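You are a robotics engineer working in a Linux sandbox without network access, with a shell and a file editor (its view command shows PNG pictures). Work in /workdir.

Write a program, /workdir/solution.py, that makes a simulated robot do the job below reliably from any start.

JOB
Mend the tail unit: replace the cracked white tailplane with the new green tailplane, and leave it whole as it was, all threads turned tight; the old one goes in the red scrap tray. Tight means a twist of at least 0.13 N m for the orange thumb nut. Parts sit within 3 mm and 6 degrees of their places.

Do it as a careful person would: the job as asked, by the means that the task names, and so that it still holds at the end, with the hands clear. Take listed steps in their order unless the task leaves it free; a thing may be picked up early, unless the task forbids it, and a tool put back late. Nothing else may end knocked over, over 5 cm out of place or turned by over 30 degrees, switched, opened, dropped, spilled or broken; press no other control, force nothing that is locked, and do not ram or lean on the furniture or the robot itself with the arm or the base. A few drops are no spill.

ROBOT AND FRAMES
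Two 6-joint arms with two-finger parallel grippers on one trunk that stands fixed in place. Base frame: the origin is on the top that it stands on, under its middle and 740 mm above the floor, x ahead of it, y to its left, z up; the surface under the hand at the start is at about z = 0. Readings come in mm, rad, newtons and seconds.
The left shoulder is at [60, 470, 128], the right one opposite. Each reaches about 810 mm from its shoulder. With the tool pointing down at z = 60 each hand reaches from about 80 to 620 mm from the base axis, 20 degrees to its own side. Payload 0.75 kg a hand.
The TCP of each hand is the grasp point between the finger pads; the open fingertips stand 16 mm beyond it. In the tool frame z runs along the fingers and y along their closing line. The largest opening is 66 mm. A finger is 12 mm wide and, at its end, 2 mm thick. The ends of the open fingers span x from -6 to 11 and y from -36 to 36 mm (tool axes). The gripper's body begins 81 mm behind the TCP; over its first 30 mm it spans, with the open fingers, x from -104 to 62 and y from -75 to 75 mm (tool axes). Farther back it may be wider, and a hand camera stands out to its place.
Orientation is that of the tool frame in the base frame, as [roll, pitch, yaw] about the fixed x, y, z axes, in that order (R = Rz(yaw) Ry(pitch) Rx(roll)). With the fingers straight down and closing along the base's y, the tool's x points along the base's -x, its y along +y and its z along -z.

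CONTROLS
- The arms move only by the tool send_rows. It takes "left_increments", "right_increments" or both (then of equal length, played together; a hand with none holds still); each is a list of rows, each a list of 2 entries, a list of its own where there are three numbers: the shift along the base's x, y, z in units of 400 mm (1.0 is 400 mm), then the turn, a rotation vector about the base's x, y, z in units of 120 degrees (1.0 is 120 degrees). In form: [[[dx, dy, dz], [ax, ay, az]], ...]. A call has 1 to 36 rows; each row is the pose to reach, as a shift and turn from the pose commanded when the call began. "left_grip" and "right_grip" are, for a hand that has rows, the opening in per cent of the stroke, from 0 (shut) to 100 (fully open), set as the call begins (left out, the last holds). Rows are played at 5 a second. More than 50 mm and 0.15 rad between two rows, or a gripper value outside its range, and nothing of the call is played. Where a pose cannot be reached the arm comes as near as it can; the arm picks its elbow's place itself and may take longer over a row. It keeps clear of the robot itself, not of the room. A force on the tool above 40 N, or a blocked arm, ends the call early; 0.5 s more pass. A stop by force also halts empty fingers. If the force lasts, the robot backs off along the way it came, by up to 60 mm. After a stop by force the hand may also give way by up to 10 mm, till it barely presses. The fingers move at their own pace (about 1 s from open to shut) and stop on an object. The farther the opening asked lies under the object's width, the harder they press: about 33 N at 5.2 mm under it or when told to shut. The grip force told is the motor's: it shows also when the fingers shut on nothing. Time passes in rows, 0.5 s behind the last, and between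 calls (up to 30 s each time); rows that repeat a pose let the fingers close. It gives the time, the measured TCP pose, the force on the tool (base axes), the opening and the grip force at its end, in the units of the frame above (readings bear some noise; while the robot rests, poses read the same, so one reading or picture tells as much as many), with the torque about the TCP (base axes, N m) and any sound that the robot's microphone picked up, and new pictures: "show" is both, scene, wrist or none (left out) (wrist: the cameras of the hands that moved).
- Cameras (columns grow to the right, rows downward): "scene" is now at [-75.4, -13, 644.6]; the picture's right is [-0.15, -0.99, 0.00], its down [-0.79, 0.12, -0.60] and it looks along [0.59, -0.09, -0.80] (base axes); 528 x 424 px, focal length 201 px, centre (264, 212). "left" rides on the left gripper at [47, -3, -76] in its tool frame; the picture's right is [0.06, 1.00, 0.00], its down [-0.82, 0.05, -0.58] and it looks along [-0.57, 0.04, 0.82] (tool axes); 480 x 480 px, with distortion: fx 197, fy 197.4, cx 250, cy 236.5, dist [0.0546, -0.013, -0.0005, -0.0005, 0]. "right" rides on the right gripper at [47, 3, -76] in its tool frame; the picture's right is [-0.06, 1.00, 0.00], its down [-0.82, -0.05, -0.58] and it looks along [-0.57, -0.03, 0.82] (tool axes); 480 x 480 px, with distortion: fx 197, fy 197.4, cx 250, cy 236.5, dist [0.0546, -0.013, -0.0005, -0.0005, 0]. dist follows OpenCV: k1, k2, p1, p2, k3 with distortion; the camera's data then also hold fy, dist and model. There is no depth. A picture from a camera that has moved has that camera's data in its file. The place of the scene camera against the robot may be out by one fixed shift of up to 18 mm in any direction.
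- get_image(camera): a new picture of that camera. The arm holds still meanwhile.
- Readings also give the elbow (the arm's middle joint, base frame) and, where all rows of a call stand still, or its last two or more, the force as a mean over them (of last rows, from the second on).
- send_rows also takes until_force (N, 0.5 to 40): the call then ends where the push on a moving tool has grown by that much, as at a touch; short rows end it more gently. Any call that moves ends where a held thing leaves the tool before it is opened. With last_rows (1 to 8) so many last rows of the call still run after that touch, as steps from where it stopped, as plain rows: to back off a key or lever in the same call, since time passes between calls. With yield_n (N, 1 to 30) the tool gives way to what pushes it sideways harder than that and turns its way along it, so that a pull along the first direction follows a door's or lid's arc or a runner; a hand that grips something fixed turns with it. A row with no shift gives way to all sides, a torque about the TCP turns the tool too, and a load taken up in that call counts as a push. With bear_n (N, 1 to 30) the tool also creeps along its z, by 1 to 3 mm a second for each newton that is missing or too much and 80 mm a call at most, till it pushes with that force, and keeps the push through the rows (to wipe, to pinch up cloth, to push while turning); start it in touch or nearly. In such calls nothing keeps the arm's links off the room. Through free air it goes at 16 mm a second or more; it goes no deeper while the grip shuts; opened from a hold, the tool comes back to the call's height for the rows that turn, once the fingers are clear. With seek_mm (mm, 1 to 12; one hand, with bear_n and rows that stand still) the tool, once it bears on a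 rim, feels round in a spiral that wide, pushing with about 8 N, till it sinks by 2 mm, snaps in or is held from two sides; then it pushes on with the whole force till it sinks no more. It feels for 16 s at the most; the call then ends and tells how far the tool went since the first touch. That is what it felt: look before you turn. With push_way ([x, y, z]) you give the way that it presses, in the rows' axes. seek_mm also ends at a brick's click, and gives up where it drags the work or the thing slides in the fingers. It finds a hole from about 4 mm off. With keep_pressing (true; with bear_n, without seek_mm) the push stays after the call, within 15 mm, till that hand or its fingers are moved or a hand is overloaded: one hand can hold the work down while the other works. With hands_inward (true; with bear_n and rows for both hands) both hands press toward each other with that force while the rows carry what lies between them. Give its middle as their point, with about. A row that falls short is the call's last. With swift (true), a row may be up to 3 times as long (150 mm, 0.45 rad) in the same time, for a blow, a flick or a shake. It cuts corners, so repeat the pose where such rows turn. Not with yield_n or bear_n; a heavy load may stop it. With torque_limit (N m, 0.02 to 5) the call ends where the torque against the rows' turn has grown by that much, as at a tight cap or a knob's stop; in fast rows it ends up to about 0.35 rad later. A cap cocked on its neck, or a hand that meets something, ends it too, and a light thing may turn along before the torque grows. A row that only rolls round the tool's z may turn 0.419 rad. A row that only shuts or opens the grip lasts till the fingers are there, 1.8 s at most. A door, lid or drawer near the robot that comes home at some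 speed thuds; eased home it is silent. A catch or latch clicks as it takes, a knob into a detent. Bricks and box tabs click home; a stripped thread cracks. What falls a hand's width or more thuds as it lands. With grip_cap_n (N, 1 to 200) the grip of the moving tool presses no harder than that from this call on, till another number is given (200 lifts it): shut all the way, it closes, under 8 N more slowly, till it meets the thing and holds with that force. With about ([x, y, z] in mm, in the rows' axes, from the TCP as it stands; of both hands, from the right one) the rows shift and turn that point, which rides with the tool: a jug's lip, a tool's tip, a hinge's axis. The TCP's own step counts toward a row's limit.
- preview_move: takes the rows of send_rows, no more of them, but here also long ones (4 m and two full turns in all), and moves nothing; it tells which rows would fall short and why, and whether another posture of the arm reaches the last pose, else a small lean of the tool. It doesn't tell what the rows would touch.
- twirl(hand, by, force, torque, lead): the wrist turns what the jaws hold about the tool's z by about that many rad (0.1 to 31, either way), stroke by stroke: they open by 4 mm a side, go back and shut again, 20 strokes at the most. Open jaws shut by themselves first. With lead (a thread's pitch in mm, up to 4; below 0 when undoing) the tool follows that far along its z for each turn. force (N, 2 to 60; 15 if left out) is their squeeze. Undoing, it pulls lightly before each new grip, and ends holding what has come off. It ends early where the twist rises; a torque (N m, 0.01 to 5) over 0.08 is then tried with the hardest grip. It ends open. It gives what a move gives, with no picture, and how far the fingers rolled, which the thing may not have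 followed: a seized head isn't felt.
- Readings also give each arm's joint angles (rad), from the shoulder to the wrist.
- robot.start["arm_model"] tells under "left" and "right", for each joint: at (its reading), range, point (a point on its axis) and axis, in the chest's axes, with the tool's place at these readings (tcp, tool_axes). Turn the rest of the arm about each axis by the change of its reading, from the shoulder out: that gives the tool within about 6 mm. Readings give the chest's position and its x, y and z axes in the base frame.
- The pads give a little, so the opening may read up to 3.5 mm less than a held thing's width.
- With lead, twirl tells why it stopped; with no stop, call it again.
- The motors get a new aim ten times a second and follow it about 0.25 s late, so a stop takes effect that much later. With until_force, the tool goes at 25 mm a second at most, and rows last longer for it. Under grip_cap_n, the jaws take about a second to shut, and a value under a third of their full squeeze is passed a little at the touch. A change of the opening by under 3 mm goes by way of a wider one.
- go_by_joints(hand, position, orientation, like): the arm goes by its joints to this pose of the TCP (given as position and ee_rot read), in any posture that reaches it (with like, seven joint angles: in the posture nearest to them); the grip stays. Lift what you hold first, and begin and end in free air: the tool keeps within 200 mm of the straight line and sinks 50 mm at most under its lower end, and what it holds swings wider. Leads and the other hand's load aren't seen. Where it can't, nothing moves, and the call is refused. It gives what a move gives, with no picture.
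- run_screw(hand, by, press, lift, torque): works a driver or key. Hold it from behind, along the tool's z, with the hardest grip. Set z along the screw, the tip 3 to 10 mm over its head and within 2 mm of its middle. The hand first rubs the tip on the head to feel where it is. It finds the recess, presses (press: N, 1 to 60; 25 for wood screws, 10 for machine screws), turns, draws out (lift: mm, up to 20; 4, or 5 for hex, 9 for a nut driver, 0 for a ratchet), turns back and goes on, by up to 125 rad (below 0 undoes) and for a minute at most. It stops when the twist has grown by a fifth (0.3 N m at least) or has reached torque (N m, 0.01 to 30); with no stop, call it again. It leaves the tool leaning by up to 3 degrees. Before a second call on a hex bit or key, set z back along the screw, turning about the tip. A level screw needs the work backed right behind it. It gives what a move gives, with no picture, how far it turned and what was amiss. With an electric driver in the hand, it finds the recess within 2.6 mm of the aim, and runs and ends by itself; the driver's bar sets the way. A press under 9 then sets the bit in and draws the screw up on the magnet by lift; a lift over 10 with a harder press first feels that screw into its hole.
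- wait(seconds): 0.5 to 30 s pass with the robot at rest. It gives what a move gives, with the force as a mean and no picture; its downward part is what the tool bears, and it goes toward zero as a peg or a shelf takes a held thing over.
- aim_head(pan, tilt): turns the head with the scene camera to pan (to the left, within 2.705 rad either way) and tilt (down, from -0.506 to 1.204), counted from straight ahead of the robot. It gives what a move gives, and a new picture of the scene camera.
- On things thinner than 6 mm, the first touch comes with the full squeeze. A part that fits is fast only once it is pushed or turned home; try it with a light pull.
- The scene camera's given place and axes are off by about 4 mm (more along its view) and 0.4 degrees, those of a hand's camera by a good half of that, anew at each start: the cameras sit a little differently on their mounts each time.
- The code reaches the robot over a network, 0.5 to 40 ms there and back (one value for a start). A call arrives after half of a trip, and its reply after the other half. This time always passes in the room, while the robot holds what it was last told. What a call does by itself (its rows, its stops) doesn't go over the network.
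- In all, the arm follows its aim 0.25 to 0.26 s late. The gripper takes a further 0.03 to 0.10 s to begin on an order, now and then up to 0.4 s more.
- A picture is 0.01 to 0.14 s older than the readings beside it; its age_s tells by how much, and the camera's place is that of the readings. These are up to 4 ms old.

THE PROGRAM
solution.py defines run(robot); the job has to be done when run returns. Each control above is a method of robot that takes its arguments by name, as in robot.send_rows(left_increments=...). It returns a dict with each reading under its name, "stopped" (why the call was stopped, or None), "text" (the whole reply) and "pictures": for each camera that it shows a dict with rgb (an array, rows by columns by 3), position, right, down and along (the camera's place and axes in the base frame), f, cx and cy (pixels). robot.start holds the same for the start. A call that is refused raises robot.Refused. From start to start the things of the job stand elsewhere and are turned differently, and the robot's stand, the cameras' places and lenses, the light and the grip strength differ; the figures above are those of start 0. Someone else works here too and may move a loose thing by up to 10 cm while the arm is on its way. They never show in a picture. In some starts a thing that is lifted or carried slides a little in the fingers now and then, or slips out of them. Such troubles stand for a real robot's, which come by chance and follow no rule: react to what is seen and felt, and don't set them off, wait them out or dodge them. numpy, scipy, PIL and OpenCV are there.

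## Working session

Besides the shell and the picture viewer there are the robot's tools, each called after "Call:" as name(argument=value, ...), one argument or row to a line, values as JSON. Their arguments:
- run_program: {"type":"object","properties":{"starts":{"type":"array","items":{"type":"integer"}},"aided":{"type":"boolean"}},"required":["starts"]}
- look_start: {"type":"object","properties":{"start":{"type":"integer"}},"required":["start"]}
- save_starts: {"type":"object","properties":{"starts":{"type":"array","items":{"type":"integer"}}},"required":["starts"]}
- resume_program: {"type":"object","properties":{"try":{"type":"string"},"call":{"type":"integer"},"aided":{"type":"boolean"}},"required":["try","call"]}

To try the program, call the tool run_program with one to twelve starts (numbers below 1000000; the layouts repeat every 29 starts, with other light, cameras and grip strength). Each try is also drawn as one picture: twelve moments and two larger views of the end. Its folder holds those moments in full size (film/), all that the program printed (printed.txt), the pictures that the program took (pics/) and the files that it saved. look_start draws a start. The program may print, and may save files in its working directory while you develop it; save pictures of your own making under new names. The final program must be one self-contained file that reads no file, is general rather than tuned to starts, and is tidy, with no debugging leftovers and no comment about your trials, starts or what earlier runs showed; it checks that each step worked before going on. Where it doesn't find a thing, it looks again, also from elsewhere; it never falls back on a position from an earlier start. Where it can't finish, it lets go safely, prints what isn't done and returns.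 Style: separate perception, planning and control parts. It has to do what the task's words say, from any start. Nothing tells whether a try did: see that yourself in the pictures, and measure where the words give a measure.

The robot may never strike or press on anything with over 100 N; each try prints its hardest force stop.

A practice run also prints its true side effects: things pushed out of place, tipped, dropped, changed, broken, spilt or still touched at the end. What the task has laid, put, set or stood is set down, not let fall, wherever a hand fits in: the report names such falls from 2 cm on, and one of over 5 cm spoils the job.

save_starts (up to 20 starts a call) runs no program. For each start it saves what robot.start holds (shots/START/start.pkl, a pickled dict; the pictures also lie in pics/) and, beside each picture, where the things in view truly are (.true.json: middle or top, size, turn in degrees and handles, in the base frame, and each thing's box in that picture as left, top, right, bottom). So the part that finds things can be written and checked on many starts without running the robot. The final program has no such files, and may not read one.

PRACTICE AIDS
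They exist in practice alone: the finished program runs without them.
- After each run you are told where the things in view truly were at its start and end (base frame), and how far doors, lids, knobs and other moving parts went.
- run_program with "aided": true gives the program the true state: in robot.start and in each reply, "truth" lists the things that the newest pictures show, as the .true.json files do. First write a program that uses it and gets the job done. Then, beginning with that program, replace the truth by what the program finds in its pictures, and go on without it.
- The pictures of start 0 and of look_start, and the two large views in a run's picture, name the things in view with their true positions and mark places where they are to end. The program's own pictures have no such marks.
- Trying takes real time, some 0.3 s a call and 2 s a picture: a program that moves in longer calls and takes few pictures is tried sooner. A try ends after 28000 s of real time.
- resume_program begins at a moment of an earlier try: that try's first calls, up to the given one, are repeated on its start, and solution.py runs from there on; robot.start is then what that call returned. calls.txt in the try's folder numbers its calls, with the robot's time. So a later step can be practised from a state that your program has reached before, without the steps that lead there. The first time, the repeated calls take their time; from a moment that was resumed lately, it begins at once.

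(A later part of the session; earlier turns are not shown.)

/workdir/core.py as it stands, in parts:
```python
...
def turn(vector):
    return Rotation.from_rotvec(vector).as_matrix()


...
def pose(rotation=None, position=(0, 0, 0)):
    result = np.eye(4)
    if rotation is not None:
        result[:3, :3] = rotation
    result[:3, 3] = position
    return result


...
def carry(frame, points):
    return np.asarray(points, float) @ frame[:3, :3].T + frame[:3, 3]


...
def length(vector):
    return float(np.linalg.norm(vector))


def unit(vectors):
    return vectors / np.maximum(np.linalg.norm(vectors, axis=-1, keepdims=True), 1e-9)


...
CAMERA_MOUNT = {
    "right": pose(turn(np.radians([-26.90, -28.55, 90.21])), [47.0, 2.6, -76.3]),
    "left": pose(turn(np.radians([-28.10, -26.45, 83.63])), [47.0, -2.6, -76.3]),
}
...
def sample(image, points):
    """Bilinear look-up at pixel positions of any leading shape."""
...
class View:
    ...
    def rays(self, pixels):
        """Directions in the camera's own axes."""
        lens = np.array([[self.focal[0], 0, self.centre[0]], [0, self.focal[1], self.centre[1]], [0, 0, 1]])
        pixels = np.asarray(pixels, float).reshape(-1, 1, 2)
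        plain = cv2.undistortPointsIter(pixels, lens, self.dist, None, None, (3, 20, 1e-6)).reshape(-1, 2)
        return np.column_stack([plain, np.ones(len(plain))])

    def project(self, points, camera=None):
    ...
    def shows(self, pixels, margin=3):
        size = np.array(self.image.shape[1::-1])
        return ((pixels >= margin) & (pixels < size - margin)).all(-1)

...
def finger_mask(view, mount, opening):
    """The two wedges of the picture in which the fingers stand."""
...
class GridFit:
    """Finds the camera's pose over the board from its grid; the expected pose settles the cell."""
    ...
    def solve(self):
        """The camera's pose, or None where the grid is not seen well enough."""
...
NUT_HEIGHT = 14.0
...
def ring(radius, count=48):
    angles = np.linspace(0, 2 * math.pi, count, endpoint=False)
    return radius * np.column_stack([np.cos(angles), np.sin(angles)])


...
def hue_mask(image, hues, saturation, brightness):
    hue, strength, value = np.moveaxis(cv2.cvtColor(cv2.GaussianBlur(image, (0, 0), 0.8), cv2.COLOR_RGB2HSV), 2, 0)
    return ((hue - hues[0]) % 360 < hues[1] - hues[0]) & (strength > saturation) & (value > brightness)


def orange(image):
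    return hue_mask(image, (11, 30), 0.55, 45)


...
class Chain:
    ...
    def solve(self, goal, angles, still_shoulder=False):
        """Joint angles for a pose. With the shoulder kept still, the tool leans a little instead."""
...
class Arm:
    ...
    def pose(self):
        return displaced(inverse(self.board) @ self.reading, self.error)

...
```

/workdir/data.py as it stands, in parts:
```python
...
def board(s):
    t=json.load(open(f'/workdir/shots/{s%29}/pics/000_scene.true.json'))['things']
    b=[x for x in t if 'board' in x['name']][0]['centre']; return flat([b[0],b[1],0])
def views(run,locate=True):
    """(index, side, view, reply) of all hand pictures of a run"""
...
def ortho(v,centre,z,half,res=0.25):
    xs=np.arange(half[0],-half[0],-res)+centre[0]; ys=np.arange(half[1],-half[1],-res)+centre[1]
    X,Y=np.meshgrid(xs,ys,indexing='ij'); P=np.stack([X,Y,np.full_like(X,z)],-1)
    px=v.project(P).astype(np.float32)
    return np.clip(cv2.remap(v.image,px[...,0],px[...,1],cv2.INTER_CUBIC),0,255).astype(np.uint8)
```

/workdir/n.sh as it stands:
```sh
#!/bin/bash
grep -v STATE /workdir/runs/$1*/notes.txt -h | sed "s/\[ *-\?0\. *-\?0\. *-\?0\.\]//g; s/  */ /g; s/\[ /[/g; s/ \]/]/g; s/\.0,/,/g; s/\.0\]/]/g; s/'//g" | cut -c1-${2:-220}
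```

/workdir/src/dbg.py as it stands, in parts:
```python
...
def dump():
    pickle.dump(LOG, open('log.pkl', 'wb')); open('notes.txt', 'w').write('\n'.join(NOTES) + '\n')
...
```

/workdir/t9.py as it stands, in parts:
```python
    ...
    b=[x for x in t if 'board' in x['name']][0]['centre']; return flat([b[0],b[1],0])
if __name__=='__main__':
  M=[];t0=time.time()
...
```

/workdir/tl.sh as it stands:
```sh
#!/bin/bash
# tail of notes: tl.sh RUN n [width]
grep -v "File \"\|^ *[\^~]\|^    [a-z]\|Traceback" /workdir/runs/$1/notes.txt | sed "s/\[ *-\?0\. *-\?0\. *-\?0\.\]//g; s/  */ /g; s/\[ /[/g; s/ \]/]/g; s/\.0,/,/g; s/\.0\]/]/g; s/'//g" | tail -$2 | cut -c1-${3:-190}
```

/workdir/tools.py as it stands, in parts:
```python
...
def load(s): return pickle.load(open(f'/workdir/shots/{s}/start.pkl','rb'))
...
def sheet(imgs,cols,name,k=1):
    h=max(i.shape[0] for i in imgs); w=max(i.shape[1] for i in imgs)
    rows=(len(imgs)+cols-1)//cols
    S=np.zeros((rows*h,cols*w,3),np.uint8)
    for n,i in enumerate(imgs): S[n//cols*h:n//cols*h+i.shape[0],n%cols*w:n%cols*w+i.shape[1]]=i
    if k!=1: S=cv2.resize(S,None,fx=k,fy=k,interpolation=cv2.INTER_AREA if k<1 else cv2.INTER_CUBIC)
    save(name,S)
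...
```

View /workdir/tmp/s.png

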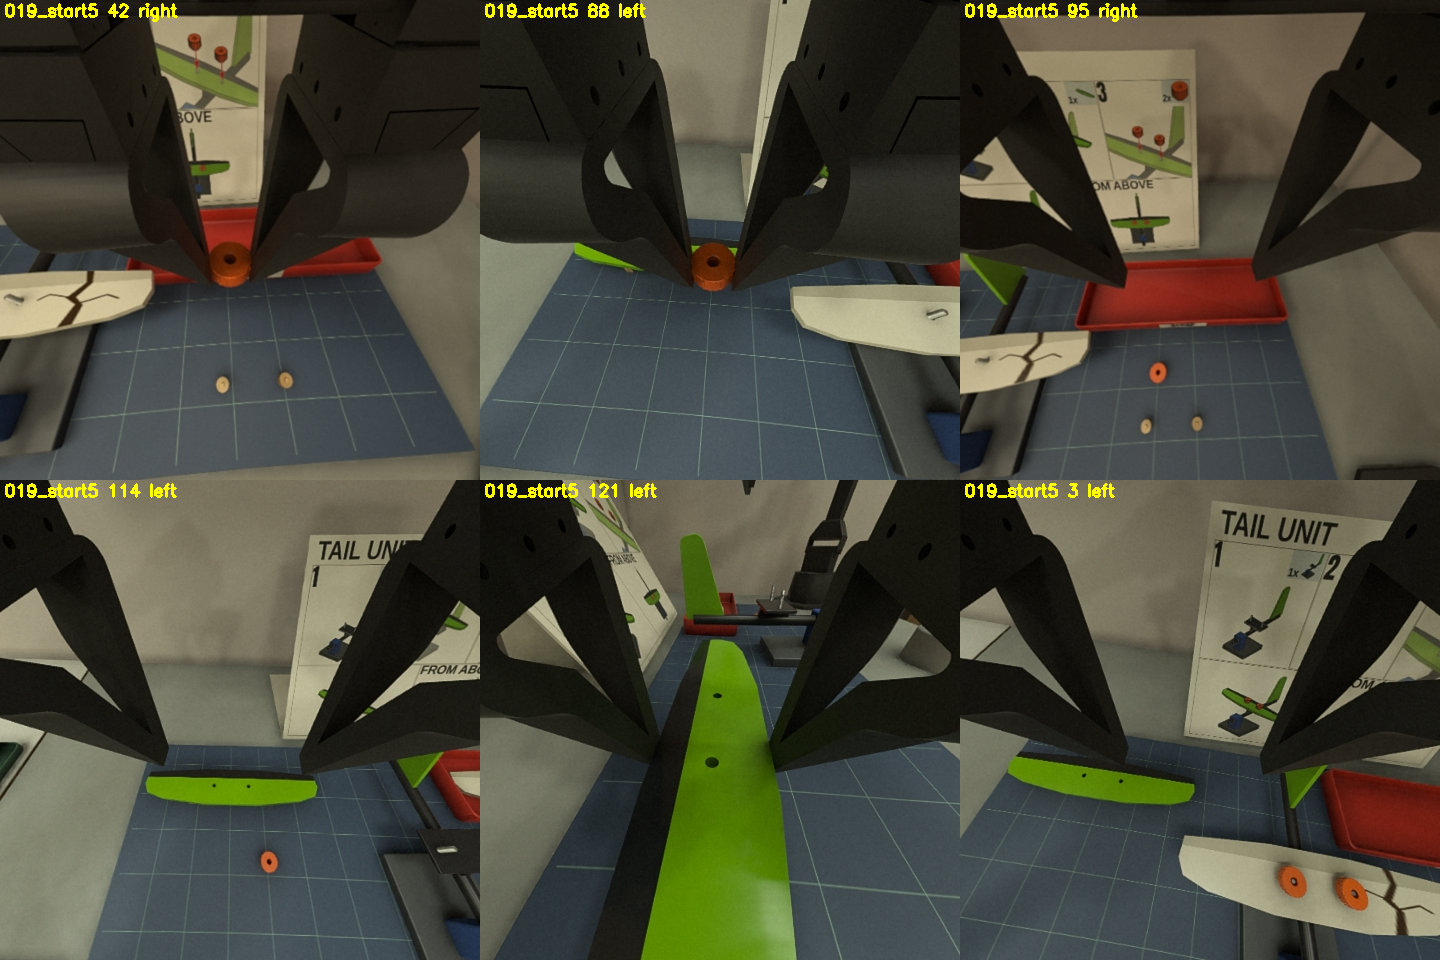

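```bash
cd /workdir; cat exp11.py; ./n.sh 022_start2 200 | head -60; cat t34.py t35.py | head -80
```

```text
def experiment(robot):
    job = restore(robot); L, R = job.arms
    rng = np.random.default_rng(1)
    def nuts(arm): return tru(arm, 'nut')
    def hunt(arm, near):
        for place in [downward([near[0] - 30, near[1], 230])] + lookouts(arm):
            arm.travel(place, opening=STROKE, look=True); arm.look()
            t = [x for x in nuts(arm) if length(np.array(x[1])[:2] - other[:2]) > 3]
            if t: return t[0]
    for arm, k in ((R, 0), (L, 1)):
        job.use(arm); p = job.nuts[k][:3, 3] - [0, 0, 7]; other = job.nuts[1 - k][:3, 3] if k == 0 else p0; yaw = 0.0
        for trial in range(5):
            arm.travel(downward([p[0], p[1], p[2] + 45], yaw), opening=NUT_OPENING, look=True); arm.look()
            goal = downward([p[0], p[1], max(p[2] + 11, 27)], yaw)
            arm.move(goal, stride=5); arm.settle(goal); arm.grip(0, look=True)
            note('grip', arm.opening, nuts(arm))
            spot = np.array([-40, 210 * arm.sign, rng.uniform(110, 175)])
            arm.travel(downward(spot, 0, rng.uniform(-0.15, 0.15)))
            try:
                arm.move(shifted(arm.pose, [0, 25 * arm.sign, 0]), stride=12, opening=40)
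            except Trouble as e:
                note(e); arm.aim_anew()
            robot.wait(seconds=2)
            t = hunt(arm, spot); note('dropped from', spot[2], '->', t)
            if t is None: break
            p = np.array(t[1], float)
            if abs(p[0]) > 170 or abs(p[1]) > 420 or abs(p[1]) < 110 or p[0] > 5: break
            for h, y in ((110, 0), (45, 0), (45, 0.9)):
                arm.move(downward([p[0], p[1], p[2] + h], y), look=True); arm.look(); note('   view', h, y, nuts(arm))
        if k == 0: p0 = p
[10] grip 18.9 [(nut, [-34, 200, 16], -57, 0), (nut, [-35, -199, 16], 164, 0)]
[17] dropped from 143.26840560551668 -> (nut, [-52, -207, 19], 69, 90)
[18] view 110 0 [(nut, [-34, 200, 16], -57, 0), (nut, [-52, -207, 19], 69, 90)]
[19] view 45 0 [(nut, [-34, 200, 16], -57, 0), (nut, [-52, -207, 19], 69, 90)]
[20] view 45 0.9 [(nut, [-34, 200, 16], -57, 0), (nut, [-52, -207, 19], 69, 90)]
[27] grip 20.3 [(nut, [-34, 200, 16], -57, 0), (nut, [-52, -206, 19], 72, 89)]
[34] dropped from 119.37037482677619 -> (nut, [-95, -216, 19], 144, 90)
[35] view 110 0 [(nut, [-34, 200, 16], -57, 0), (nut, [-95, -216, 19], 144, 90)]
[36] view 45 0 [(nut, [-34, 200, 16], -57, 0), (nut, [-95, -216, 19], 144, 90)]
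[37] view 45 0.9 [(nut, [-34, 200, 16], -57, 0), (nut, [-95, -216, 19], 144, 90)]
[46] grip 17.0 [(nut, [-34, 200, 16], -57, 0), (nut, [-94, -215, 19], 145, 87)]
[53] dropped from 130.26904438068155 -> (nut, [-71, -88, 16], 66, 0)
[58] grip 18.6 [(nut, [-33, 200, 17], -68, 5), (nut, [-71, -88, 16], 66, 0)]
[65] dropped from 163.8006685983287 -> (nut, [-40, 204, 16], -57, 0)
[66] view 110 0 [(nut, [-40, 204, 16], -57, 0), (nut, [-71, -88, 16], 66, 0)]
[67] view 45 0 [(nut, [-40, 204, 16], -57, 0), (nut, [-71, -88, 16], 66, 0)]
[68] view 45 0.9 [(nut, [-40, 204, 16], -57, 0), (nut, [-71, -88, 16], 66, 0)]
[73] grip 18.9 [(nut, [-39, 204, 16], -59, 0), (nut, [-71, -88, 16], 66, 0)]
[80] dropped from 145.72358969874887 -> (nut, [8, 281, 16], 56, 180)
from data import *
V=views('runs/022_start2'); ims=[]
for i,c,v,r in V:
    if i+1 in (17,18,19,20,35,36,37,66,67,80):
        t=[x for x in r['truth'] if 'nut' in x['name']]
        p=[np.array(x['centre'])-board(2)[:3,3] for x in t]
        p=min(p,key=lambda q:length(q[:2]-v.pose[:2,3])); px=v.project(p); d=length(p-v.pose[:3,3]); h=max(12,int(197*24/d))
        crop=cv2.getRectSubPix(v.image,(2*h,2*h),tuple(map(float,px)))
        im=np.uint8(np.clip(cv2.resize(crop[::-1,::-1],(240,240),interpolation=cv2.INTER_CUBIC),0,255)); cv2.putText(im,'%d d%.0f'%(i+1,d),(3,14),0,0.5,(255,255,0),1); ims.append(im)
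sheet(ims,5,'tmp/s.png')
from data import *
L=pickle.load(open('runs/018_start9/log.pkl','rb')); print(np.round(L[0][2]['arm_model']['left']['range'],2).tolist())
ims=[]
for n in (104,107):
    v=View(L[n-1][2]['pictures']['left']); v.pose=inverse(board(9))@v.pose; v.pose=GridFit(v).solve()
    im=cv2.resize(np.uint8(np.clip(v.image*1.6,0,255)),None,fx=3,fy=3,interpolation=cv2.INTER_CUBIC)
    S=flat([-19,0,79])
    def box(x0,x1,y,z,c):
        P=v.project(carry(S,[[x0,-y,z],[x1,-y,z],[x1,y,z],[x0,y,z]])); cv2.polylines(im,[np.int32((P+0.5)*3)],True,c,1)
    box(-19,19,36.5,0,(255,255,0)); box(-80,-50,16,8,(255,0,255)); box(-115,-15,50,-64,(0,255,255)); box(-115,128,6,-8,(255,0,0))
    P=v.project(carry(S,[[68,0,-3],[128,0,-3],[128,0,68],[100,0,68]])); cv2.polylines(im,[np.int32((P+0.5)*3)],True,(255,255,255),1)
    ims.append(np.ascontiguousarray(im[::-1,::-1][660:1440,840:1440]))
sheet(ims,2,'tmp/s.png')
```

```bash
cd /workdir; python3 t34.py
```

```text
(no output)
```

View /workdir/tmp/s.png

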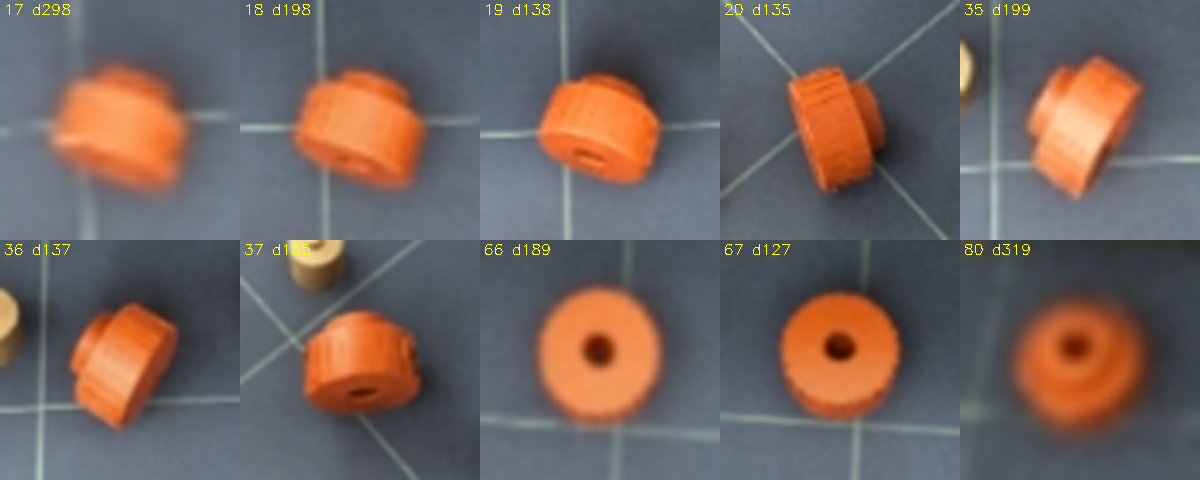

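```bash
cd /workdir; cat > t36.py <<'E'
from data import *
V=views('runs/019_start5'); ims=[]
for i,c,v,r in V:
    if i+1 in (222,223): ims.append(ortho(v,(55,250),29,(90,150),0.5)); ims.append(np.uint8(v.image[::-1,::-1]))
    if i+1 in (139,140): ims.append(ortho(v,(-60,-220),19,(90,120),0.5))
sheet(ims,3,'tmp/s.png')
E
python3 t36.py
```

```text
(no output)
```

View /workdir/tmp/s.png

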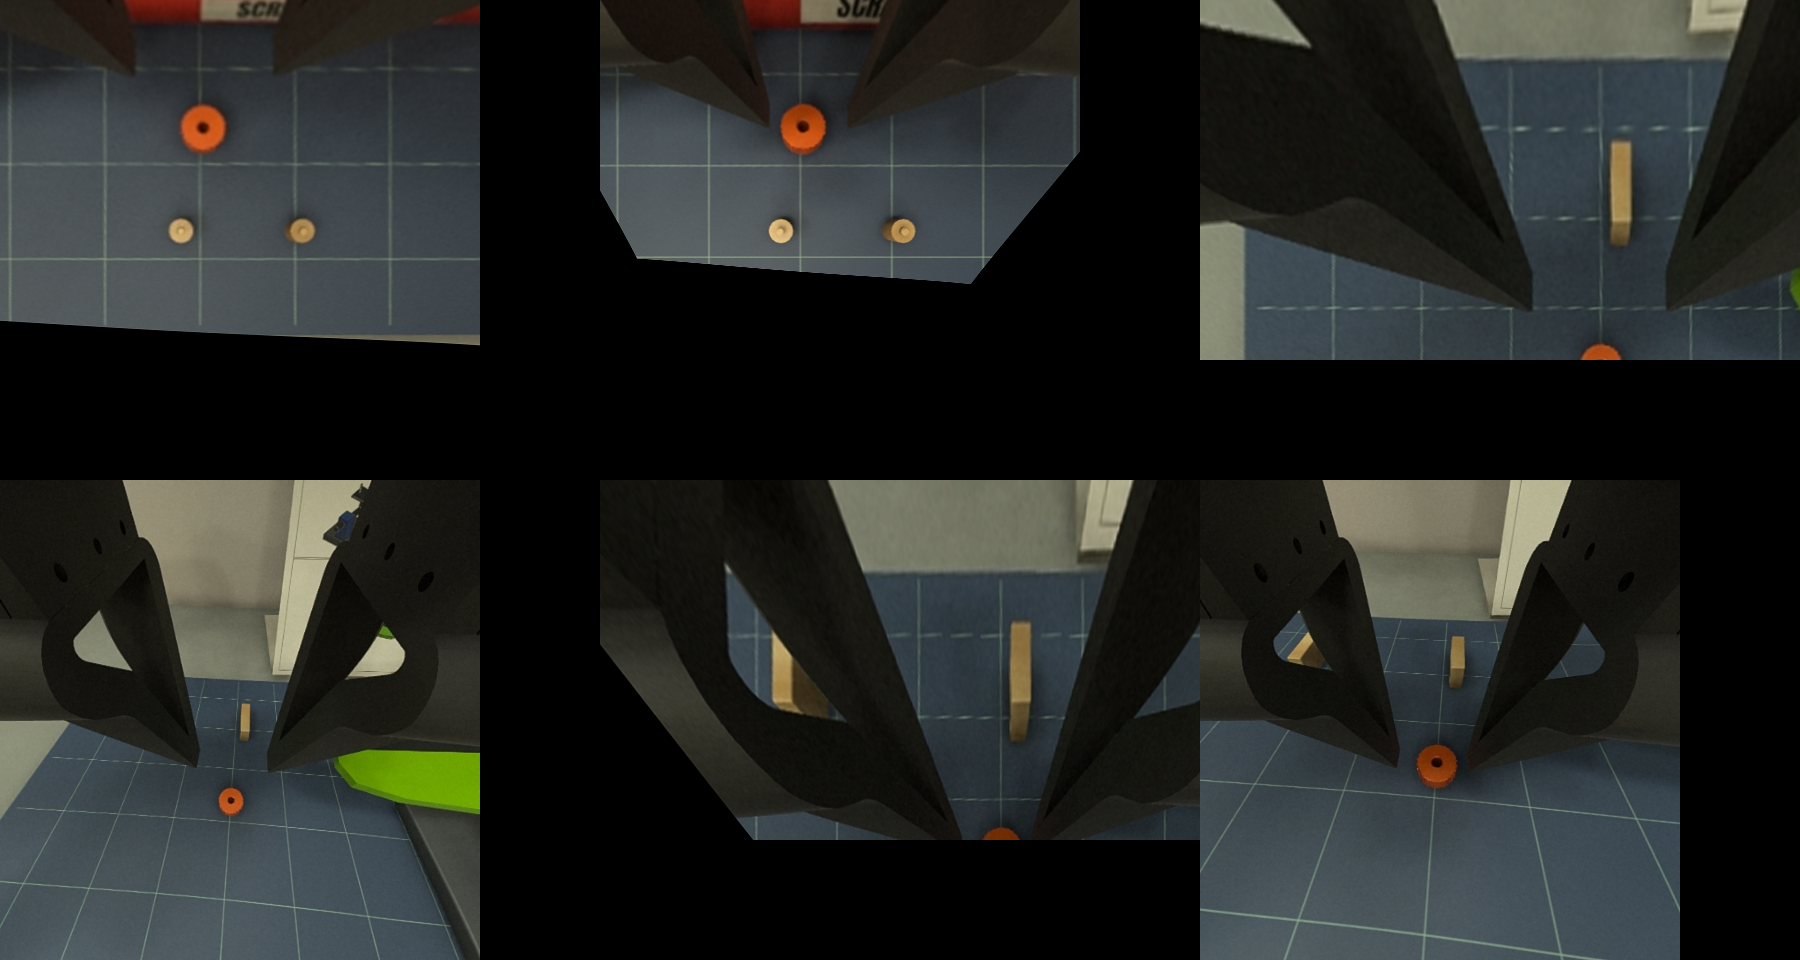

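```bash
cd /workdir; mkdir -p old; cp -r src old/src_v1; cat > t37.py <<'E'
from data import *
import sys,time
def tipped(tilt, azimuth):
    return turn([0, 0, azimuth]) @ turn([0, tilt, 0])
NUT_BODY = [np.vstack([np.column_stack([ring(radius, 24), np.full(24, z)]) for z in ends])
            for radius, ends in ((10.5, (0, -10)), (6.5, (-10, -14)))]
NUT_POSTURES = [tipped(0, 0), tipped(math.pi, 0)] + [tipped(tilt, azimuth) for tilt in (math.pi / 4, math.pi / 2)
                                                     for azimuth in np.radians(np.arange(0, 360, 10))]
class NutSpot:
    SIZE = 48
    def __init__(self, view, mask):
        rows, columns = np.nonzero(mask)
        way, beside, below = unit(view.rays(np.array([columns.mean(), rows.mean()]) + [[0, 0], [1, 0], [0, 1]]) @ view.pose[:3, :3].T)
        self.eye, self.way = view.pose[:3, 3], way
        self.distance = math.sqrt(350 / (len(rows) * length(np.cross(beside - way, below - way))))
        across = unit(np.cross(way, [0, 1, 0]))
        self.axes = np.array([across, np.cross(way, across)])
        self.gain = 1.4 * self.distance
        cells = (np.stack(np.meshgrid(*[np.arange(self.SIZE)] * 2), -1) - self.SIZE / 2) / self.gain
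        pixels = view.project(self.eye + 100 * (way + cells @ self.axes))
        self.outline = np.float32(sample(np.float32(mask), pixels))
        light = sample(view.image[..., 0], pixels) / np.median(view.image[mask][:, 0])
        core = sample(ndi.distance_transform_edt(mask), pixels) > 0.3 * math.sqrt(len(rows) / math.pi)
        self.patch = self.outline * np.where(core, np.minimum(light / 0.85, 1), 1)
    def draw(self, frame):
        def polygon(points):
            ways = carry(frame, points) - self.eye
            cells = ways @ self.axes.T / (ways @ self.way)[:, None] * self.gain + self.SIZE / 2
            return cv2.convexHull(np.int32(64 * (cells + 0.5) - 8))
        canvas = np.zeros((4 * self.SIZE, 4 * self.SIZE), np.float32)
        for body in NUT_BODY:
            cv2.fillConvexPoly(canvas, polygon(body), 1.0, shift=4)
        outline = cv2.resize(canvas, None, fx=0.25, fy=0.25, interpolation=cv2.INTER_AREA)
        end = -NUT_HEIGHT * (frame[:3, 2] @ self.way > 0)
        cv2.fillConvexPoly(canvas, polygon(np.column_stack([ring(2.6, 16), np.full(16, end)])), 0.3, shift=4)
        return outline, cv2.resize(canvas, None, fx=0.25, fy=0.25, interpolation=cv2.INTER_AREA)
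    def place(self, posture):
        middle = self.eye + self.distance * self.way
        for _ in range(3):
            frame = pose(posture, middle + 5 * posture[:, 2])
            outline, patch = self.draw(frame)
            shift = np.subtract(ndi.center_of_mass(self.outline), ndi.center_of_mass(outline))[::-1]
            middle = middle + shift @ self.axes * length(middle - self.eye) / self.gain
            middle = self.eye + (middle - self.eye) * math.sqrt(outline.sum() / self.outline.sum())
        return (cv2.GaussianBlur(np.float32(patch - self.patch), (0, 0), 1.0) ** 2).sum() / self.outline.sum(), frame
def spots(view):
    labels, count = ndi.label(ndi.binary_fill_holes(hue_mask(view.image, (11, 30), 0.55, 30)))
    return [NutSpot(view, labels == n) for n in range(1, count + 1) if (labels == n).sum() > 60]
if __name__=='__main__':
  for run in sys.argv[1:]:
    s=int(run.split('start')[1])
    for i,c,v,r in views('runs/'+run):
        if not v.located: continue
        T=[(np.array(x['centre'])-board(s)[:3,3],x['tilt'],x['yaw']) for x in r['truth'] if 'nut' in x['name']]
        for sp in spots(v):
            t=[x for x in T if length(np.cross(x[0]-sp.eye,sp.way))<8]
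            if t and t[0][0][2]>21: continue
            R=[sp.place(p) for p in NUT_POSTURES]; e=np.array([x[0] for x in R]); k=e.argmin(); F=R[k][1]
            cen=carry(F,[0,0,-7])
            if not t and (e[k]>0.03 or cen[2]>115): continue
            print(run[-3:],i+1,'d%.0f'%sp.distance,'ang%.0f'%math.degrees(math.acos(-sp.way[2])),'tilt %.0f az %.0f'%(math.degrees(math.acos(np.clip(F[2,2],-1,1))),math.degrees(math.atan2(F[1,2],F[0,2]))),np.round(1000*np.array([e[0],e[1],e[2:38].min(),e[38:].min()]),1),'err',np.round(cen-t[0][0],1) if t else ('NONE',cen),t[0][1:] if t else '')
E
time python3 t37.py 022_start2
```

```text
rt2 1 d114 ang22 tilt 0 az 0 [ 7.  18.7 21.1 36.4] err ('NONE', array([-35.05, 199.22,  18.14])) 
rt2 7 d124 ang23 tilt 0 az 0 [ 7.8 19.6 21.8 35.3] err [-1.   0.   1.9] (0, 167.0)
rt2 10 d86 ang31 tilt 45 az 20 [ 87.8 100.3  43.3  57.5] err [-10.5  -0.1  18.5] (0, 164.0)
rt2 17 d335 ang13 tilt 90 az 160 [98.7 99.1 62.5 15.7] err [  5.   -1.2 -22.7] (90, 69.0)
rt2 17 d624 ang71 tilt 45 az 0 [25.5 40.8 23.2 33.9] err ('NONE', array([ 477.97, -155.12,  103.62])) 
rt2 18 d211 ang15 tilt 90 az 160 [106.8 107.2  63.7   9.2] err [ 1.1 -0.8 -5.8] (90, 69.0)
rt2 19 d138 ang22 tilt 90 az 160 [79.6 80.2 40.9  8.6] err [-0.1 -0.7 -0.6] (90, 69.0)
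rt2 20 d146 ang22 tilt 90 az 160 [110.8 111.8 105.7   7.7] err [-0.3 -0.4 -1.3] (90, 69.0)
rt2 23 d137 ang22 tilt 90 az 160 [89.9 90.8 44.9  8.9] err [ 0.2 -0.7 -1.8] (90, 69.0)
rt2 27 d96 ang29 tilt 90 az 160 [159.9 161.3  85.1  75.9] err [-3.3  0.4  5.6] (89, 72.0)
rt2 34 d560 ang7 tilt 90 az 160 [267.1 267.1 226.3  90.7] err [  30.1  -13.3 -224.6] (90, 144.0)
rt2 34 d620 ang71 tilt 45 az 10 [22.7 40.1 19.7 37.8] err ('NONE', array([ 473.83, -154.82,  104.56])) 
rt2 35 d338 ang16 tilt 90 az 140 [352.9 353.3 303.9 196. ] err [  39.9   -7.2 -119.4] (90, 144.0)
rt2 36 d147 ang23 tilt 90 az -120 [104.9 105.8  87.7  19.5] err [ 1.  -0.  -1.3] (90, 144.0)
rt2 37 d138 ang22 tilt 90 az -130 [107.7 108.5  53.7  14.5] err [ 1.   0.8 -3.2] (90, 144.0)
rt2 40 d145 ang23 tilt 90 az -130 [96.4 97.3 78.8 16.7] err [ 2.4  0.1 -4.6] (90, 144.0)
rt2 46 d99 ang30 tilt 45 az 30 [163.5 164.4  65.1 105.1] err [-5.7  0.3  6.9] (87, 145.0)
rt2 53 d631 ang71 tilt 45 az 10 [29.1 43.1 23.3 29.9] err ('NONE', array([ 482.66, -154.53,  101.47])) 
rt2 56 d116 ang21 tilt 0 az 0 [ 6.2 16.5 24.2 40.9] err [-0.4 -0.9  0.4] (0, -57.0)
rt2 58 d79 ang31 tilt 45 az 30 [87.3 97.2 46.1 55. ] err [-9.7  0.2 15.7] (5, -68.0)
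rt2 65 d629 ang46 tilt 0 az 0 [37.4 39.2 48.7 39.8] err [  6.5 -38.6 -37. ] (0, 66.0)
rt2 65 d401 ang16 tilt 90 az 160 [91.8 97.4 57.4 24.1] err [ 28.7  -2.8 -89.1] (0, -57.0)
rt2 66 d181 ang15 tilt 0 az 0 [ 5.1 10.9 20.7 66. ] err [ 1.7  0.  -4.9] (0, -57.0)
rt2 67 d114 ang22 tilt 0 az 0 [ 7.2 19.2 18.6 37.6] err [-0.2 -0.2  2.1] (0, -57.0)
rt2 68 d116 ang22 tilt 0 az 0 [ 3.1 12.9 24.4 46.1] err [ 0.8  0.5 -1.9] (0, -57.0)
rt2 71 d115 ang22 tilt 0 az 0 [ 7.1 18.  20.8 39.5] err [-0.  -0.2  1.2] (0, -57.0)
rt2 73 d78 ang30 tilt 45 az 20 [103.6 115.7  46.7  71.2] err [-9.6  0.1 16.9] (0, -59.0)
rt2 80 d683 ang46 tilt 90 az 40 [53.5 54.1 64.4 49.5] err [  6.7 -44.5 -40.4] (0, 66.0)
rt2 80 d301 ang26 tilt 45 az -50 [23.8 22.6 18.5 26.9] err [-3.5 -1.   2.6] (180, 56.0)
real	0m5.058s
user	0m4.507s
sys	0m0.492s
```

```bash
cd /workdir; cat > t38.py <<'E'
from data import *
V=views('runs/022_start2',False); ims=[]
for i,c,v,r in V:
    if i+1 in (34,35,36,65,80,73):
        v.pose=GridFit(v).solve()
        t=[x for x in r['truth'] if 'nut' in x['name']]
        p=[np.array(x['centre'])-board(2)[:3,3] for x in t]
        p=min(p,key=lambda q:length(q[:2]-v.pose[:2,3])); px=np.int32(v.project(p)); d=length(p-v.pose[:3,3]); h=max(12,int(197*24/d))
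        sl=np.s_[px[1]-h:px[1]+h,px[0]-h:px[0]+h]
        hsv=cv2.cvtColor(cv2.GaussianBlur(v.image,(0,0),0.8),cv2.COLOR_RGB2HSV)
        row=[v.image[sl],orange(v.image)[sl][...,None]*[255,255,255],np.dstack([np.clip(((hsv[sl][...,0]+20)%360)*4,0,255)]*3),np.dstack([hsv[sl][...,1]*255]*3)]
        ims.append(np.vstack([cv2.resize(np.uint8(np.clip(x,0,255)),(200,200),interpolation=cv2.INTER_NEAREST) for x in row]))
        print(i+1,np.round(hsv[px[1],px[0]-h//2:px[0]+h//2:max(1,h//10),:2],2).T)
sheet(ims,6,'tmp/s.png')
E
python3 t38.py
```

```text
34 [[337.83  13.66  20.54  23.06  24.65  26.08  27.15  27.74  28.14  28.45  28.15  26.49  24.47  23.    21.57  19.7 ]
 [  0.07   0.25   0.42   0.49   0.49   0.46   0.42   0.38   0.35   0.34   0.36   0.42   0.51   0.57   0.56   0.46]]
35 [[327.36  11.24  17.21  22.95  25.91  27.95  29.2   29.95  28.88  24.16  21.14]
 [  0.11   0.49   0.68   0.56   0.45   0.4    0.36   0.36   0.42   0.57   0.57]]
36 [[227.09   8.33  14.25  19.24  22.49  22.88  23.51  24.39  24.37  21.87  19.49 300.7 ]
 [  0.12   0.46   0.73   0.77   0.66   0.59   0.54   0.49   0.52   0.71   0.66   0.07]]
65 [[21.07 23.42 24.16 24.14 23.73 22.9  21.88 21.26 21.52 22.51 23.63 24.42 24.74 24.35]
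 [ 0.46  0.52  0.55  0.56  0.57  0.6   0.66  0.73  0.71  0.64  0.58  0.56  0.55  0.54]]
73 [[18.73 20.44 20.84 20.66 20.67 20.2  20.19 20.76 20.91 20.73 21.   21.  ]
 [ 0.64  0.9   0.91  0.9   0.9   0.88  0.86  0.9   0.92  0.93  0.92  0.92]]
80 [[15.97 18.45 19.59 20.26 20.63 20.75 20.78 20.61 20.06 20.28 20.89 20.89 20.35 19.35]
 [ 0.62  0.76  0.82  0.87  0.89  0.86  0.84  0.84  0.85  0.83  0.8   0.78  0.78  0.75]]
```

View /workdir/tmp/s.png

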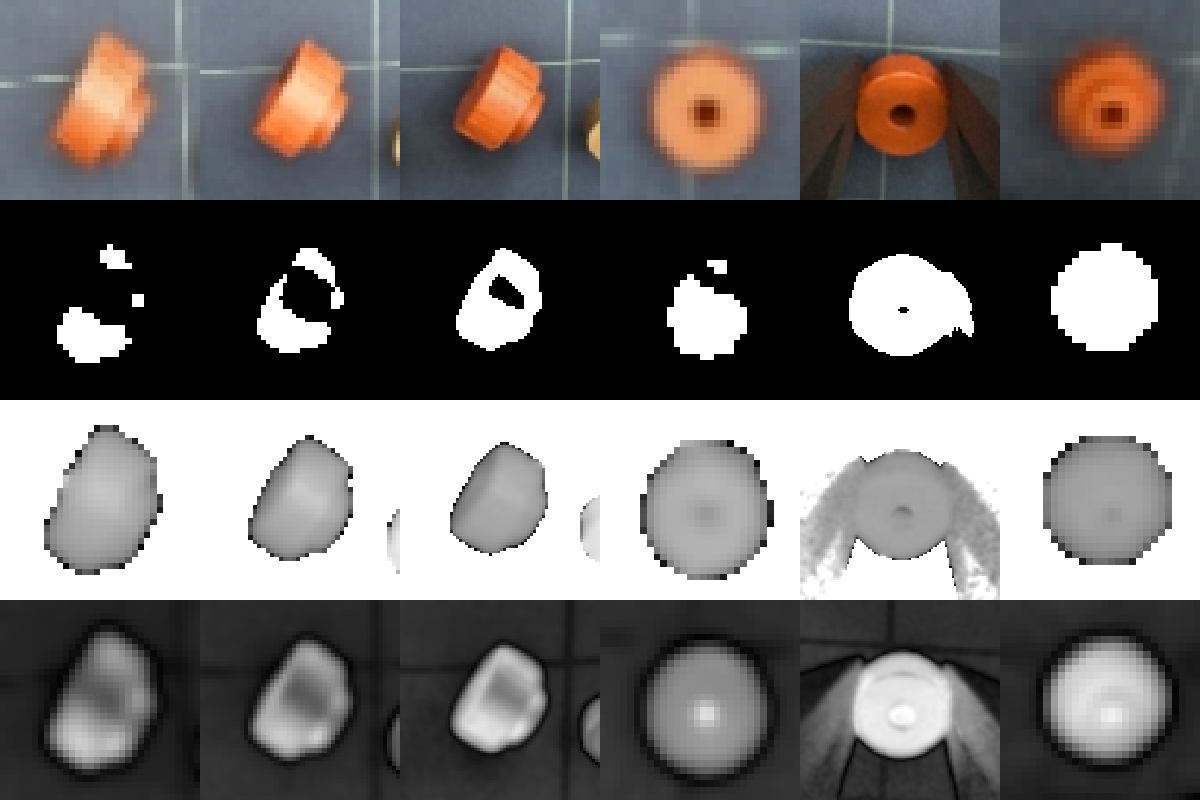

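```bash
cd /workdir; cat > t39.py <<'E'
from t37 import *
def orange2(image):
    pale = hue_mask(image, (11, 33), 0.28, 150)
    return hue_mask(image, (11, 30), 0.55, 35) | ndi.binary_erosion(pale)
def spots(view):
    labels, count = ndi.label(ndi.binary_fill_holes(orange2(view.image)))
    return [NutSpot(view, labels == n) for n in range(1, count + 1) if 6000>(labels == n).sum() > 60]
rows=[]
for run in sys.argv[1:]:
    run=run.split('/')[-1]
    s=int(run.split('start')[1])
    for i,c,v,r in views('runs/'+run):
        if not v.located or r[c+'_grip_width']<25 or v.pose[2,3]<90: continue
        T=[(np.array(x['centre'])-board(s)[:3,3],x['tilt'],x['yaw']) for x in r['truth'] if 'nut' in x['name']]
        if min([x[0][2] for x in T]+[99])>21 and i>8: continue
        hit=[]
        hid=finger_mask(v,CAMERA_MOUNT[c],r[c+'_grip_width'])
        for sp in spots(v):
            t=[x for x in T if length(np.cross(x[0]-sp.eye,sp.way))<8]
            c0=sp.eye+sp.distance*sp.way
            if not t and (c0[2]>130 or c0[2]<-30 or c0[0]>230): continue
            R=[sp.place(p) for p in NUT_POSTURES]; e=np.array([x[0] for x in R]); k=e.argmin(); F=R[k][1]
            cen=carry(F,[0,0,-7]); tilt=math.degrees(math.acos(np.clip(F[2,2],-1,1)))
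            if t: hit.append(t[0][0])
            rows.append((run,i+1,length(t[0][0]-sp.eye) if t else -1,math.degrees(math.acos(-sp.way[2])),tilt,t[0][1] if t else -1,1000*np.array([e[0],e[1],e[2:38].min(),e[38:].min()]),cen-t[0][0] if t else cen,t[0][0] if t else None))
        for x in T:
            px=v.project(x[0])
            if v.shows(px,12) and length(x[0]-v.pose[:3,3])<380 and sample(np.float32(ndi.binary_dilation(hid,iterations=10)),px)<0.5 and not any((h==x[0]).all() for h in hit): print('MISSED',run,i+1,x[0])
pickle.dump(rows,open('tmp/rows.pkl','wb'))
E
time python3 t39.py runs/022_* runs/019_* runs/018_*; cat > t40.py <<'E'
import pickle,numpy as np
np.set_printoptions(precision=1,suppress=True,linewidth=200)
R=pickle.load(open('tmp/rows.pkl','rb'))
print('false:'); 
for r in R:
    if r[2]<0 and r[6].min()<45: print(r[0],r[1],r[4],r[6],r[7])
for lo,hi in ((0,150),(150,260),(260,380)):
  for mounted in (0,1):
    S=[r for r in R if lo<r[2]<=hi and (r[8][2]>50)==mounted]
    if not S: continue
    bad=[r for r in S if abs(r[4]-r[5])>20]
    E=np.array([r[7] for r in S if abs(r[4]-r[5])<=20]); print(lo,hi,'mounted',mounted,len(S),'wrong',len(bad),'dz mean',E[:,2].mean().round(1),'pct',np.percentile(E[:,2],[2,50,98]),'score',np.percentile([r[6].min() for r in S],[50,90,98]))
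    if not mounted and lo<260:
        for r in bad[:12]: print('   ',r[0],r[1],int(r[2]),int(r[3]),r[4],r[5],r[6],r[7])
E
python3 t40.py
```

```text
MISSED 019_start1 93 [-34. 200.  16.]
MISSED 019_start1 94 [-34. 200.  16.]
MISSED 019_start1 96 [-34. 200.  16.]
MISSED 019_start1 97 [-34. 200.  16.]
MISSED 019_start1 117 [ -35. -199.   16.]
MISSED 019_start1 119 [ -35. -199.   16.]
MISSED 019_start1 122 [ -35. -199.   16.]
MISSED 019_start1 124 [ -35. -199.   16.]
MISSED 019_start10 52 [ -35. -200.   16.]
MISSED 019_start10 57 [ -35. -200.   16.]
MISSED 019_start10 60 [ -35. -200.   16.]
MISSED 019_start10 63 [ -35. -200.   16.]
MISSED 019_start10 66 [ -35. -200.   16.]
MISSED 019_start11 97 [-34. 200.  16.]
MISSED 019_start11 98 [-34. 200.  16.]
MISSED 019_start11 100 [-34. 200.  16.]
MISSED 019_start11 101 [-34. 200.  16.]
MISSED 019_start11 119 [ -34. -199.   16.]
MISSED 019_start11 121 [ -34. -199.   16.]
MISSED 019_start11 129 [ -34. -199.   16.]
MISSED 019_start11 133 [ -34. -199.   16.]
MISSED 019_start11 135 [ -34. -199.   16.]
MISSED 019_start12 101 [-35. 199.  16.]
MISSED 019_start12 102 [-35. 199.  16.]
MISSED 019_start12 104 [-35. 199.  16.]
MISSED 019_start12 105 [-35. 199.  16.]
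MISSED 019_start12 123 [ -34. -200.   16.]
MISSED 019_start12 125 [ -34. -200.   16.]
MISSED 019_start12 133 [ -34. -200.   16.]
MISSED 019_start12 135 [ -34. -200.   16.]
MISSED 019_start2 93 [-34. 200.  16.]
MISSED 019_start2 94 [-34. 200.  16.]
MISSED 019_start2 96 [-34. 200.  16.]
MISSED 019_start2 97 [-34. 200.  16.]
MISSED 019_start2 120 [ -35. -200.   16.]
MISSED 019_start2 122 [ -35. -200.   16.]
MISSED 019_start2 130 [ -35. -200.   16.]
MISSED 019_start2 132 [ -35. -200.   16.]
MISSED 019_start3 61 [ -34. -199.   16.]
MISSED 019_start3 64 [ -34. -199.   16.]
MISSED 019_start3 68 [ -34. -199.   16.]
MISSED 019_start3 71 [ -34. -199.   16.]
MISSED 019_start3 76 [ -34. -199.   16.]
MISSED 019_start4 102 [-35. 201.  16.]
MISSED 019_start4 103 [-35. 201.  16.]
MISSED 019_start4 105 [-34. 261.  16.]
MISSED 019_start4 105 [-35. 201.  16.]
MISSED 019_start4 106 [-34. 261.  16.]
MISSED 019_start4 106 [-35. 201.  16.]
MISSED 019_start4 160 [-34. 261.  16.]
MISSED 019_start4 164 [-34. 261.  16.]
MISSED 019_start4 168 [-34. 261.  16.]
MISSED 019_start4 172 [-34. 261.  16.]
MISSED 019_start4 176 [-34. 261.  16.]
MISSED 019_start4 181 [-34. 261.  16.]
MISSED 019_start4 185 [-34. 261.  16.]
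MISSED 019_start4 227 [-34. 261.  16.]
MISSED 019_start5 96 [-35. 200.  16.]
MISSED 019_start5 97 [-35. 200.  16.]
MISSED 019_start5 104 [-35. 200.  16.]
MISSED 019_start5 105 [-35. 200.  16.]
MISSED 019_start5 124 [ -34. -201.   16.]
MISSED 019_start5 126 [ -34. -201.   16.]
MISSED 019_start5 133 [ -34. -201.   16.]
MISSED 019_start5 135 [ -34. -201.   16.]
MISSED 019_start6 94 [-36. 201.  16.]
MISSED 019_start6 95 [-36. 201.  16.]
MISSED 019_start6 101 [-36. 201.  16.]
MISSED 019_start6 150 [-35. 260.  16.]
MISSED 019_start6 156 [-35. 260.  16.]
MISSED 019_start6 160 [-35. 260.  16.]
MISSED 019_start6 165 [-35. 260.  16.]
MISSED 019_start6 174 [-35. 260.  16.]
MISSED 019_start6 180 [-35. 260.  16.]
MISSED 019_start6 184 [-35. 260.  16.]
MISSED 019_start7 49 [ -34. -199.   16.]
MISSED 019_start7 54 [ -34. -199.   16.]
MISSED 019_start7 57 [ -34. -199.   16.]
MISSED 019_start7 60 [ -34. -199.   16.]
MISSED 019_start7 63 [ -34. -199.   16.]
MISSED 019_start7 66 [ -34. -199.   16.]
MISSED 019_start7 70 [ -34. -199.   16.]
MISSED 019_start7 73 [ -34. -199.   16.]
MISSED 019_start8 9 [-20.  26.  93.]
MISSED 019_start8 9 [-20. -26.  93.]
MISSED 019_start9 101 [-35. 200.  16.]
MISSED 019_start9 102 [-35. 200.  16.]
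MISSED 019_start9 104 [-35. 200.  16.]
MISSED 019_start9 105 [-35. 200.  16.]
MISSED 019_start9 122 [ -36. -200.   16.]
MISSED 019_start9 124 [ -36. -200.   16.]
MISSED 019_start9 131 [ -36. -200.   16.]
MISSED 019_start9 133 [ -36. -200.   16.]
MISSED 018_start0 88 [-35. 201.  16.]
MISSED 018_start0 89 [-35. 201.  16.]
MISSED 018_start0 95 [-35. 201.  16.]
MISSED 018_start0 96 [-35. 201.  16.]
MISSED 018_start0 113 [ -34. -199.   16.]
MISSED 018_start0 115 [ -34. -199.   16.]
MISSED 018_start0 123 [ -34. -199.   16.]
MISSED 018_start0 125 [ -34. -199.   16.]
MISSED 018_start13 93 [-35. 199.  16.]
MISSED 018_start13 94 [-35. 199.  16.]
MISSED 018_start13 97 [-34. 260.  16.]
MISSED 018_start13 97 [-35. 199.  16.]
MISSED 018_start13 98 [-35. 199.  16.]
MISSED 018_start28 94 [-35. 200.  16.]
MISSED 018_start28 95 [-35. 200.  16.]
MISSED 018_start28 97 [-35. 200.  16.]
MISSED 018_start28 98 [-35. 200.  16.]
MISSED 018_start28 115 [ -35. -200.   16.]
MISSED 018_start3 56 [ -35. -199.   16.]
MISSED 018_start3 59 [ -35. -199.   16.]
MISSED 018_start3 65 [ -35. -199.   16.]
MISSED 018_start3 69 [ -35. -199.   16.]
MISSED 018_start3 74 [ -35. -199.   16.]
MISSED 018_start3 78 [ -35. -199.   16.]
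MISSED 018_start3 81 [ -35. -199.   16.]
MISSED 018_start4 97 [-34. 201.  16.]
MISSED 018_start4 98 [-34. 201.  16.]
MISSED 018_start4 100 [-34. 261.  16.]
MISSED 018_start4 100 [-34. 201.  16.]
MISSED 018_start4 101 [-34. 261.  16.]
MISSED 018_start4 101 [-34. 201.  16.]
MISSED 018_start9 91 [-35. 200.  16.]
MISSED 018_start9 92 [-35. 200.  16.]
MISSED 018_start9 94 [-35. 200.  16.]
MISSED 018_start9 95 [-35. 200.  16.]
false:
022_start2 1 0.0 [ 7.  18.7 21.1 36.4] [-35.  199.2  18.1]
019_start6 107 89.99999999999999 [148.4 160.4  47.6  38.6] [-327.6   96.4  129.5]
018_start4 107 89.99999999999999 [166.7 164.5  53.9  39.7] [-403.   179.9  126.2]
0 150 mounted 0 74 wrong 0 dz mean 2.1 pct [-2.5  2.7  5. ] score [ 7.2 12.1 27.8]
0 150 mounted 1 199 wrong 52 dz mean -2.3 pct [-7.  -1.7  1.4] score [ 8.9 16.9 22.3]
150 260 mounted 0 66 wrong 23 dz mean 1.0 pct [-7.7 -0.7  9.4] score [ 14.8 249.9 376.6]
    019_start1 100 202 54 45.000000000000014 0 [354.4 346.6 238.7 269.6] [-54.9  47.5 -53.1]
    019_start1 103 213 49 89.99999999999999 0 [42.2 57.5 66.6 41.1] [-0.1 -0.7  0.5]
    019_start10 105 198 52 45.000000000000014 0 [376.7 369.  261.2 290. ] [-64.1  57.9 -68.6]
    019_start10 108 208 48 89.99999999999999 0 [32.4 37.8 36.8 23.2] [-4.2  4.8 -6.4]
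    019_start11 104 199 53 45.000000000000014 0 [502.8 489.5 380.6 403.4] [-96.2  85.2 -99. ]
    019_start11 107 210 48 45.00000000000001 0 [75.3 72.4 31.4 43.8] [-4.1  0.7 -3.1]
    019_start12 111 202 45 45.000000000000014 0 [387.6 382.1 283.4 326.3] [ -72.5   72.2 -106.8]
    019_start12 119 176 62 89.99999999999999 0 [548.4 541.1 415.8 379.7] [-139.7 -219.  -127.5]
    019_start2 100 204 54 45.00000000000001 0 [141.7 128.8  70.4  87.9] [-18.   14.2 -16.4]
    019_start2 103 216 49 89.99999999999999 0 [34.1 47.  57.9 31.1] [-6.7  6.3 -7.8]
    019_start5 108 203 53 45.00000000000001 0 [83.6 71.1 30.7 48.3] [-7.8  4.4 -6.1]
    019_start5 120 179 62 89.99999999999999 0 [461.5 455.7 358.2 275.6] [-126.2 -194.1 -113.3]
150 260 mounted 1 80 wrong 25 dz mean 2.2 pct [-5.4  2.6  8.6] score [11.1 16.1 32.4]
260 380 mounted 0 83 wrong 12 dz mean -2.0 pct [-20.7  -1.9  15.9] score [ 10.9  20.1 173.9]
260 380 mounted 1 100 wrong 11 dz mean 1.2 pct [-5.9  0.6 20.8] score [12.  18.6 54.7]
real	2m17.497s
user	2m9.838s
sys	0m6.745s
```

```bash
cd /workdir; for s in 1 4 7 8 9 10 11 12; do echo "== $s"; ./tl.sh 019_start$s 4 200; done
```

```text
== 1
[283] see green l True None share 0.56 ([-17, -2, 82], -90, 0)
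 Job(robot).run()
<run_path>.Trouble: a thing is not where it was expected

== 4
[239] see nut l True None share 1.00 ([42, 260, 17], -54, 5)
 Job(robot).run()
<run_path>.Trouble: a thing is not where it was expected

== 7
[112] see boom l False None share 0.00 ([-10, -2, 78], -88, 0)
 Job(robot).run()
<run_path>.Trouble: a thing is not where it was expected

== 8
[55] see nut r True None share 0.48 ([33, -319, 44], 158, 18)
 Job(robot).run()
<run_path>.Trouble: a thing is not where it was expected

== 9
 Job(robot).run()
 held, lambda guess: self.nut_in_hand(arm, guess))
<run_path>.Trouble: a thing is not where it was expected

== 10
[119] see boom l False None share 0.00 ([-5, -3, 78], -82, 0)
 Job(robot).run()
<run_path>.Trouble: a thing is not where it was expected

== 11
[140] see nut r True None share 1.00 ([-12, -133, 19], 161, 23)
 Job(robot).run()
<run_path>.Trouble: a thing is not where it was expected

== 12
 Job(robot).run()
 held, lambda guess: self.nut_in_hand(arm, guess))
<run_path>.Trouble: a thing is not where it was expected
```

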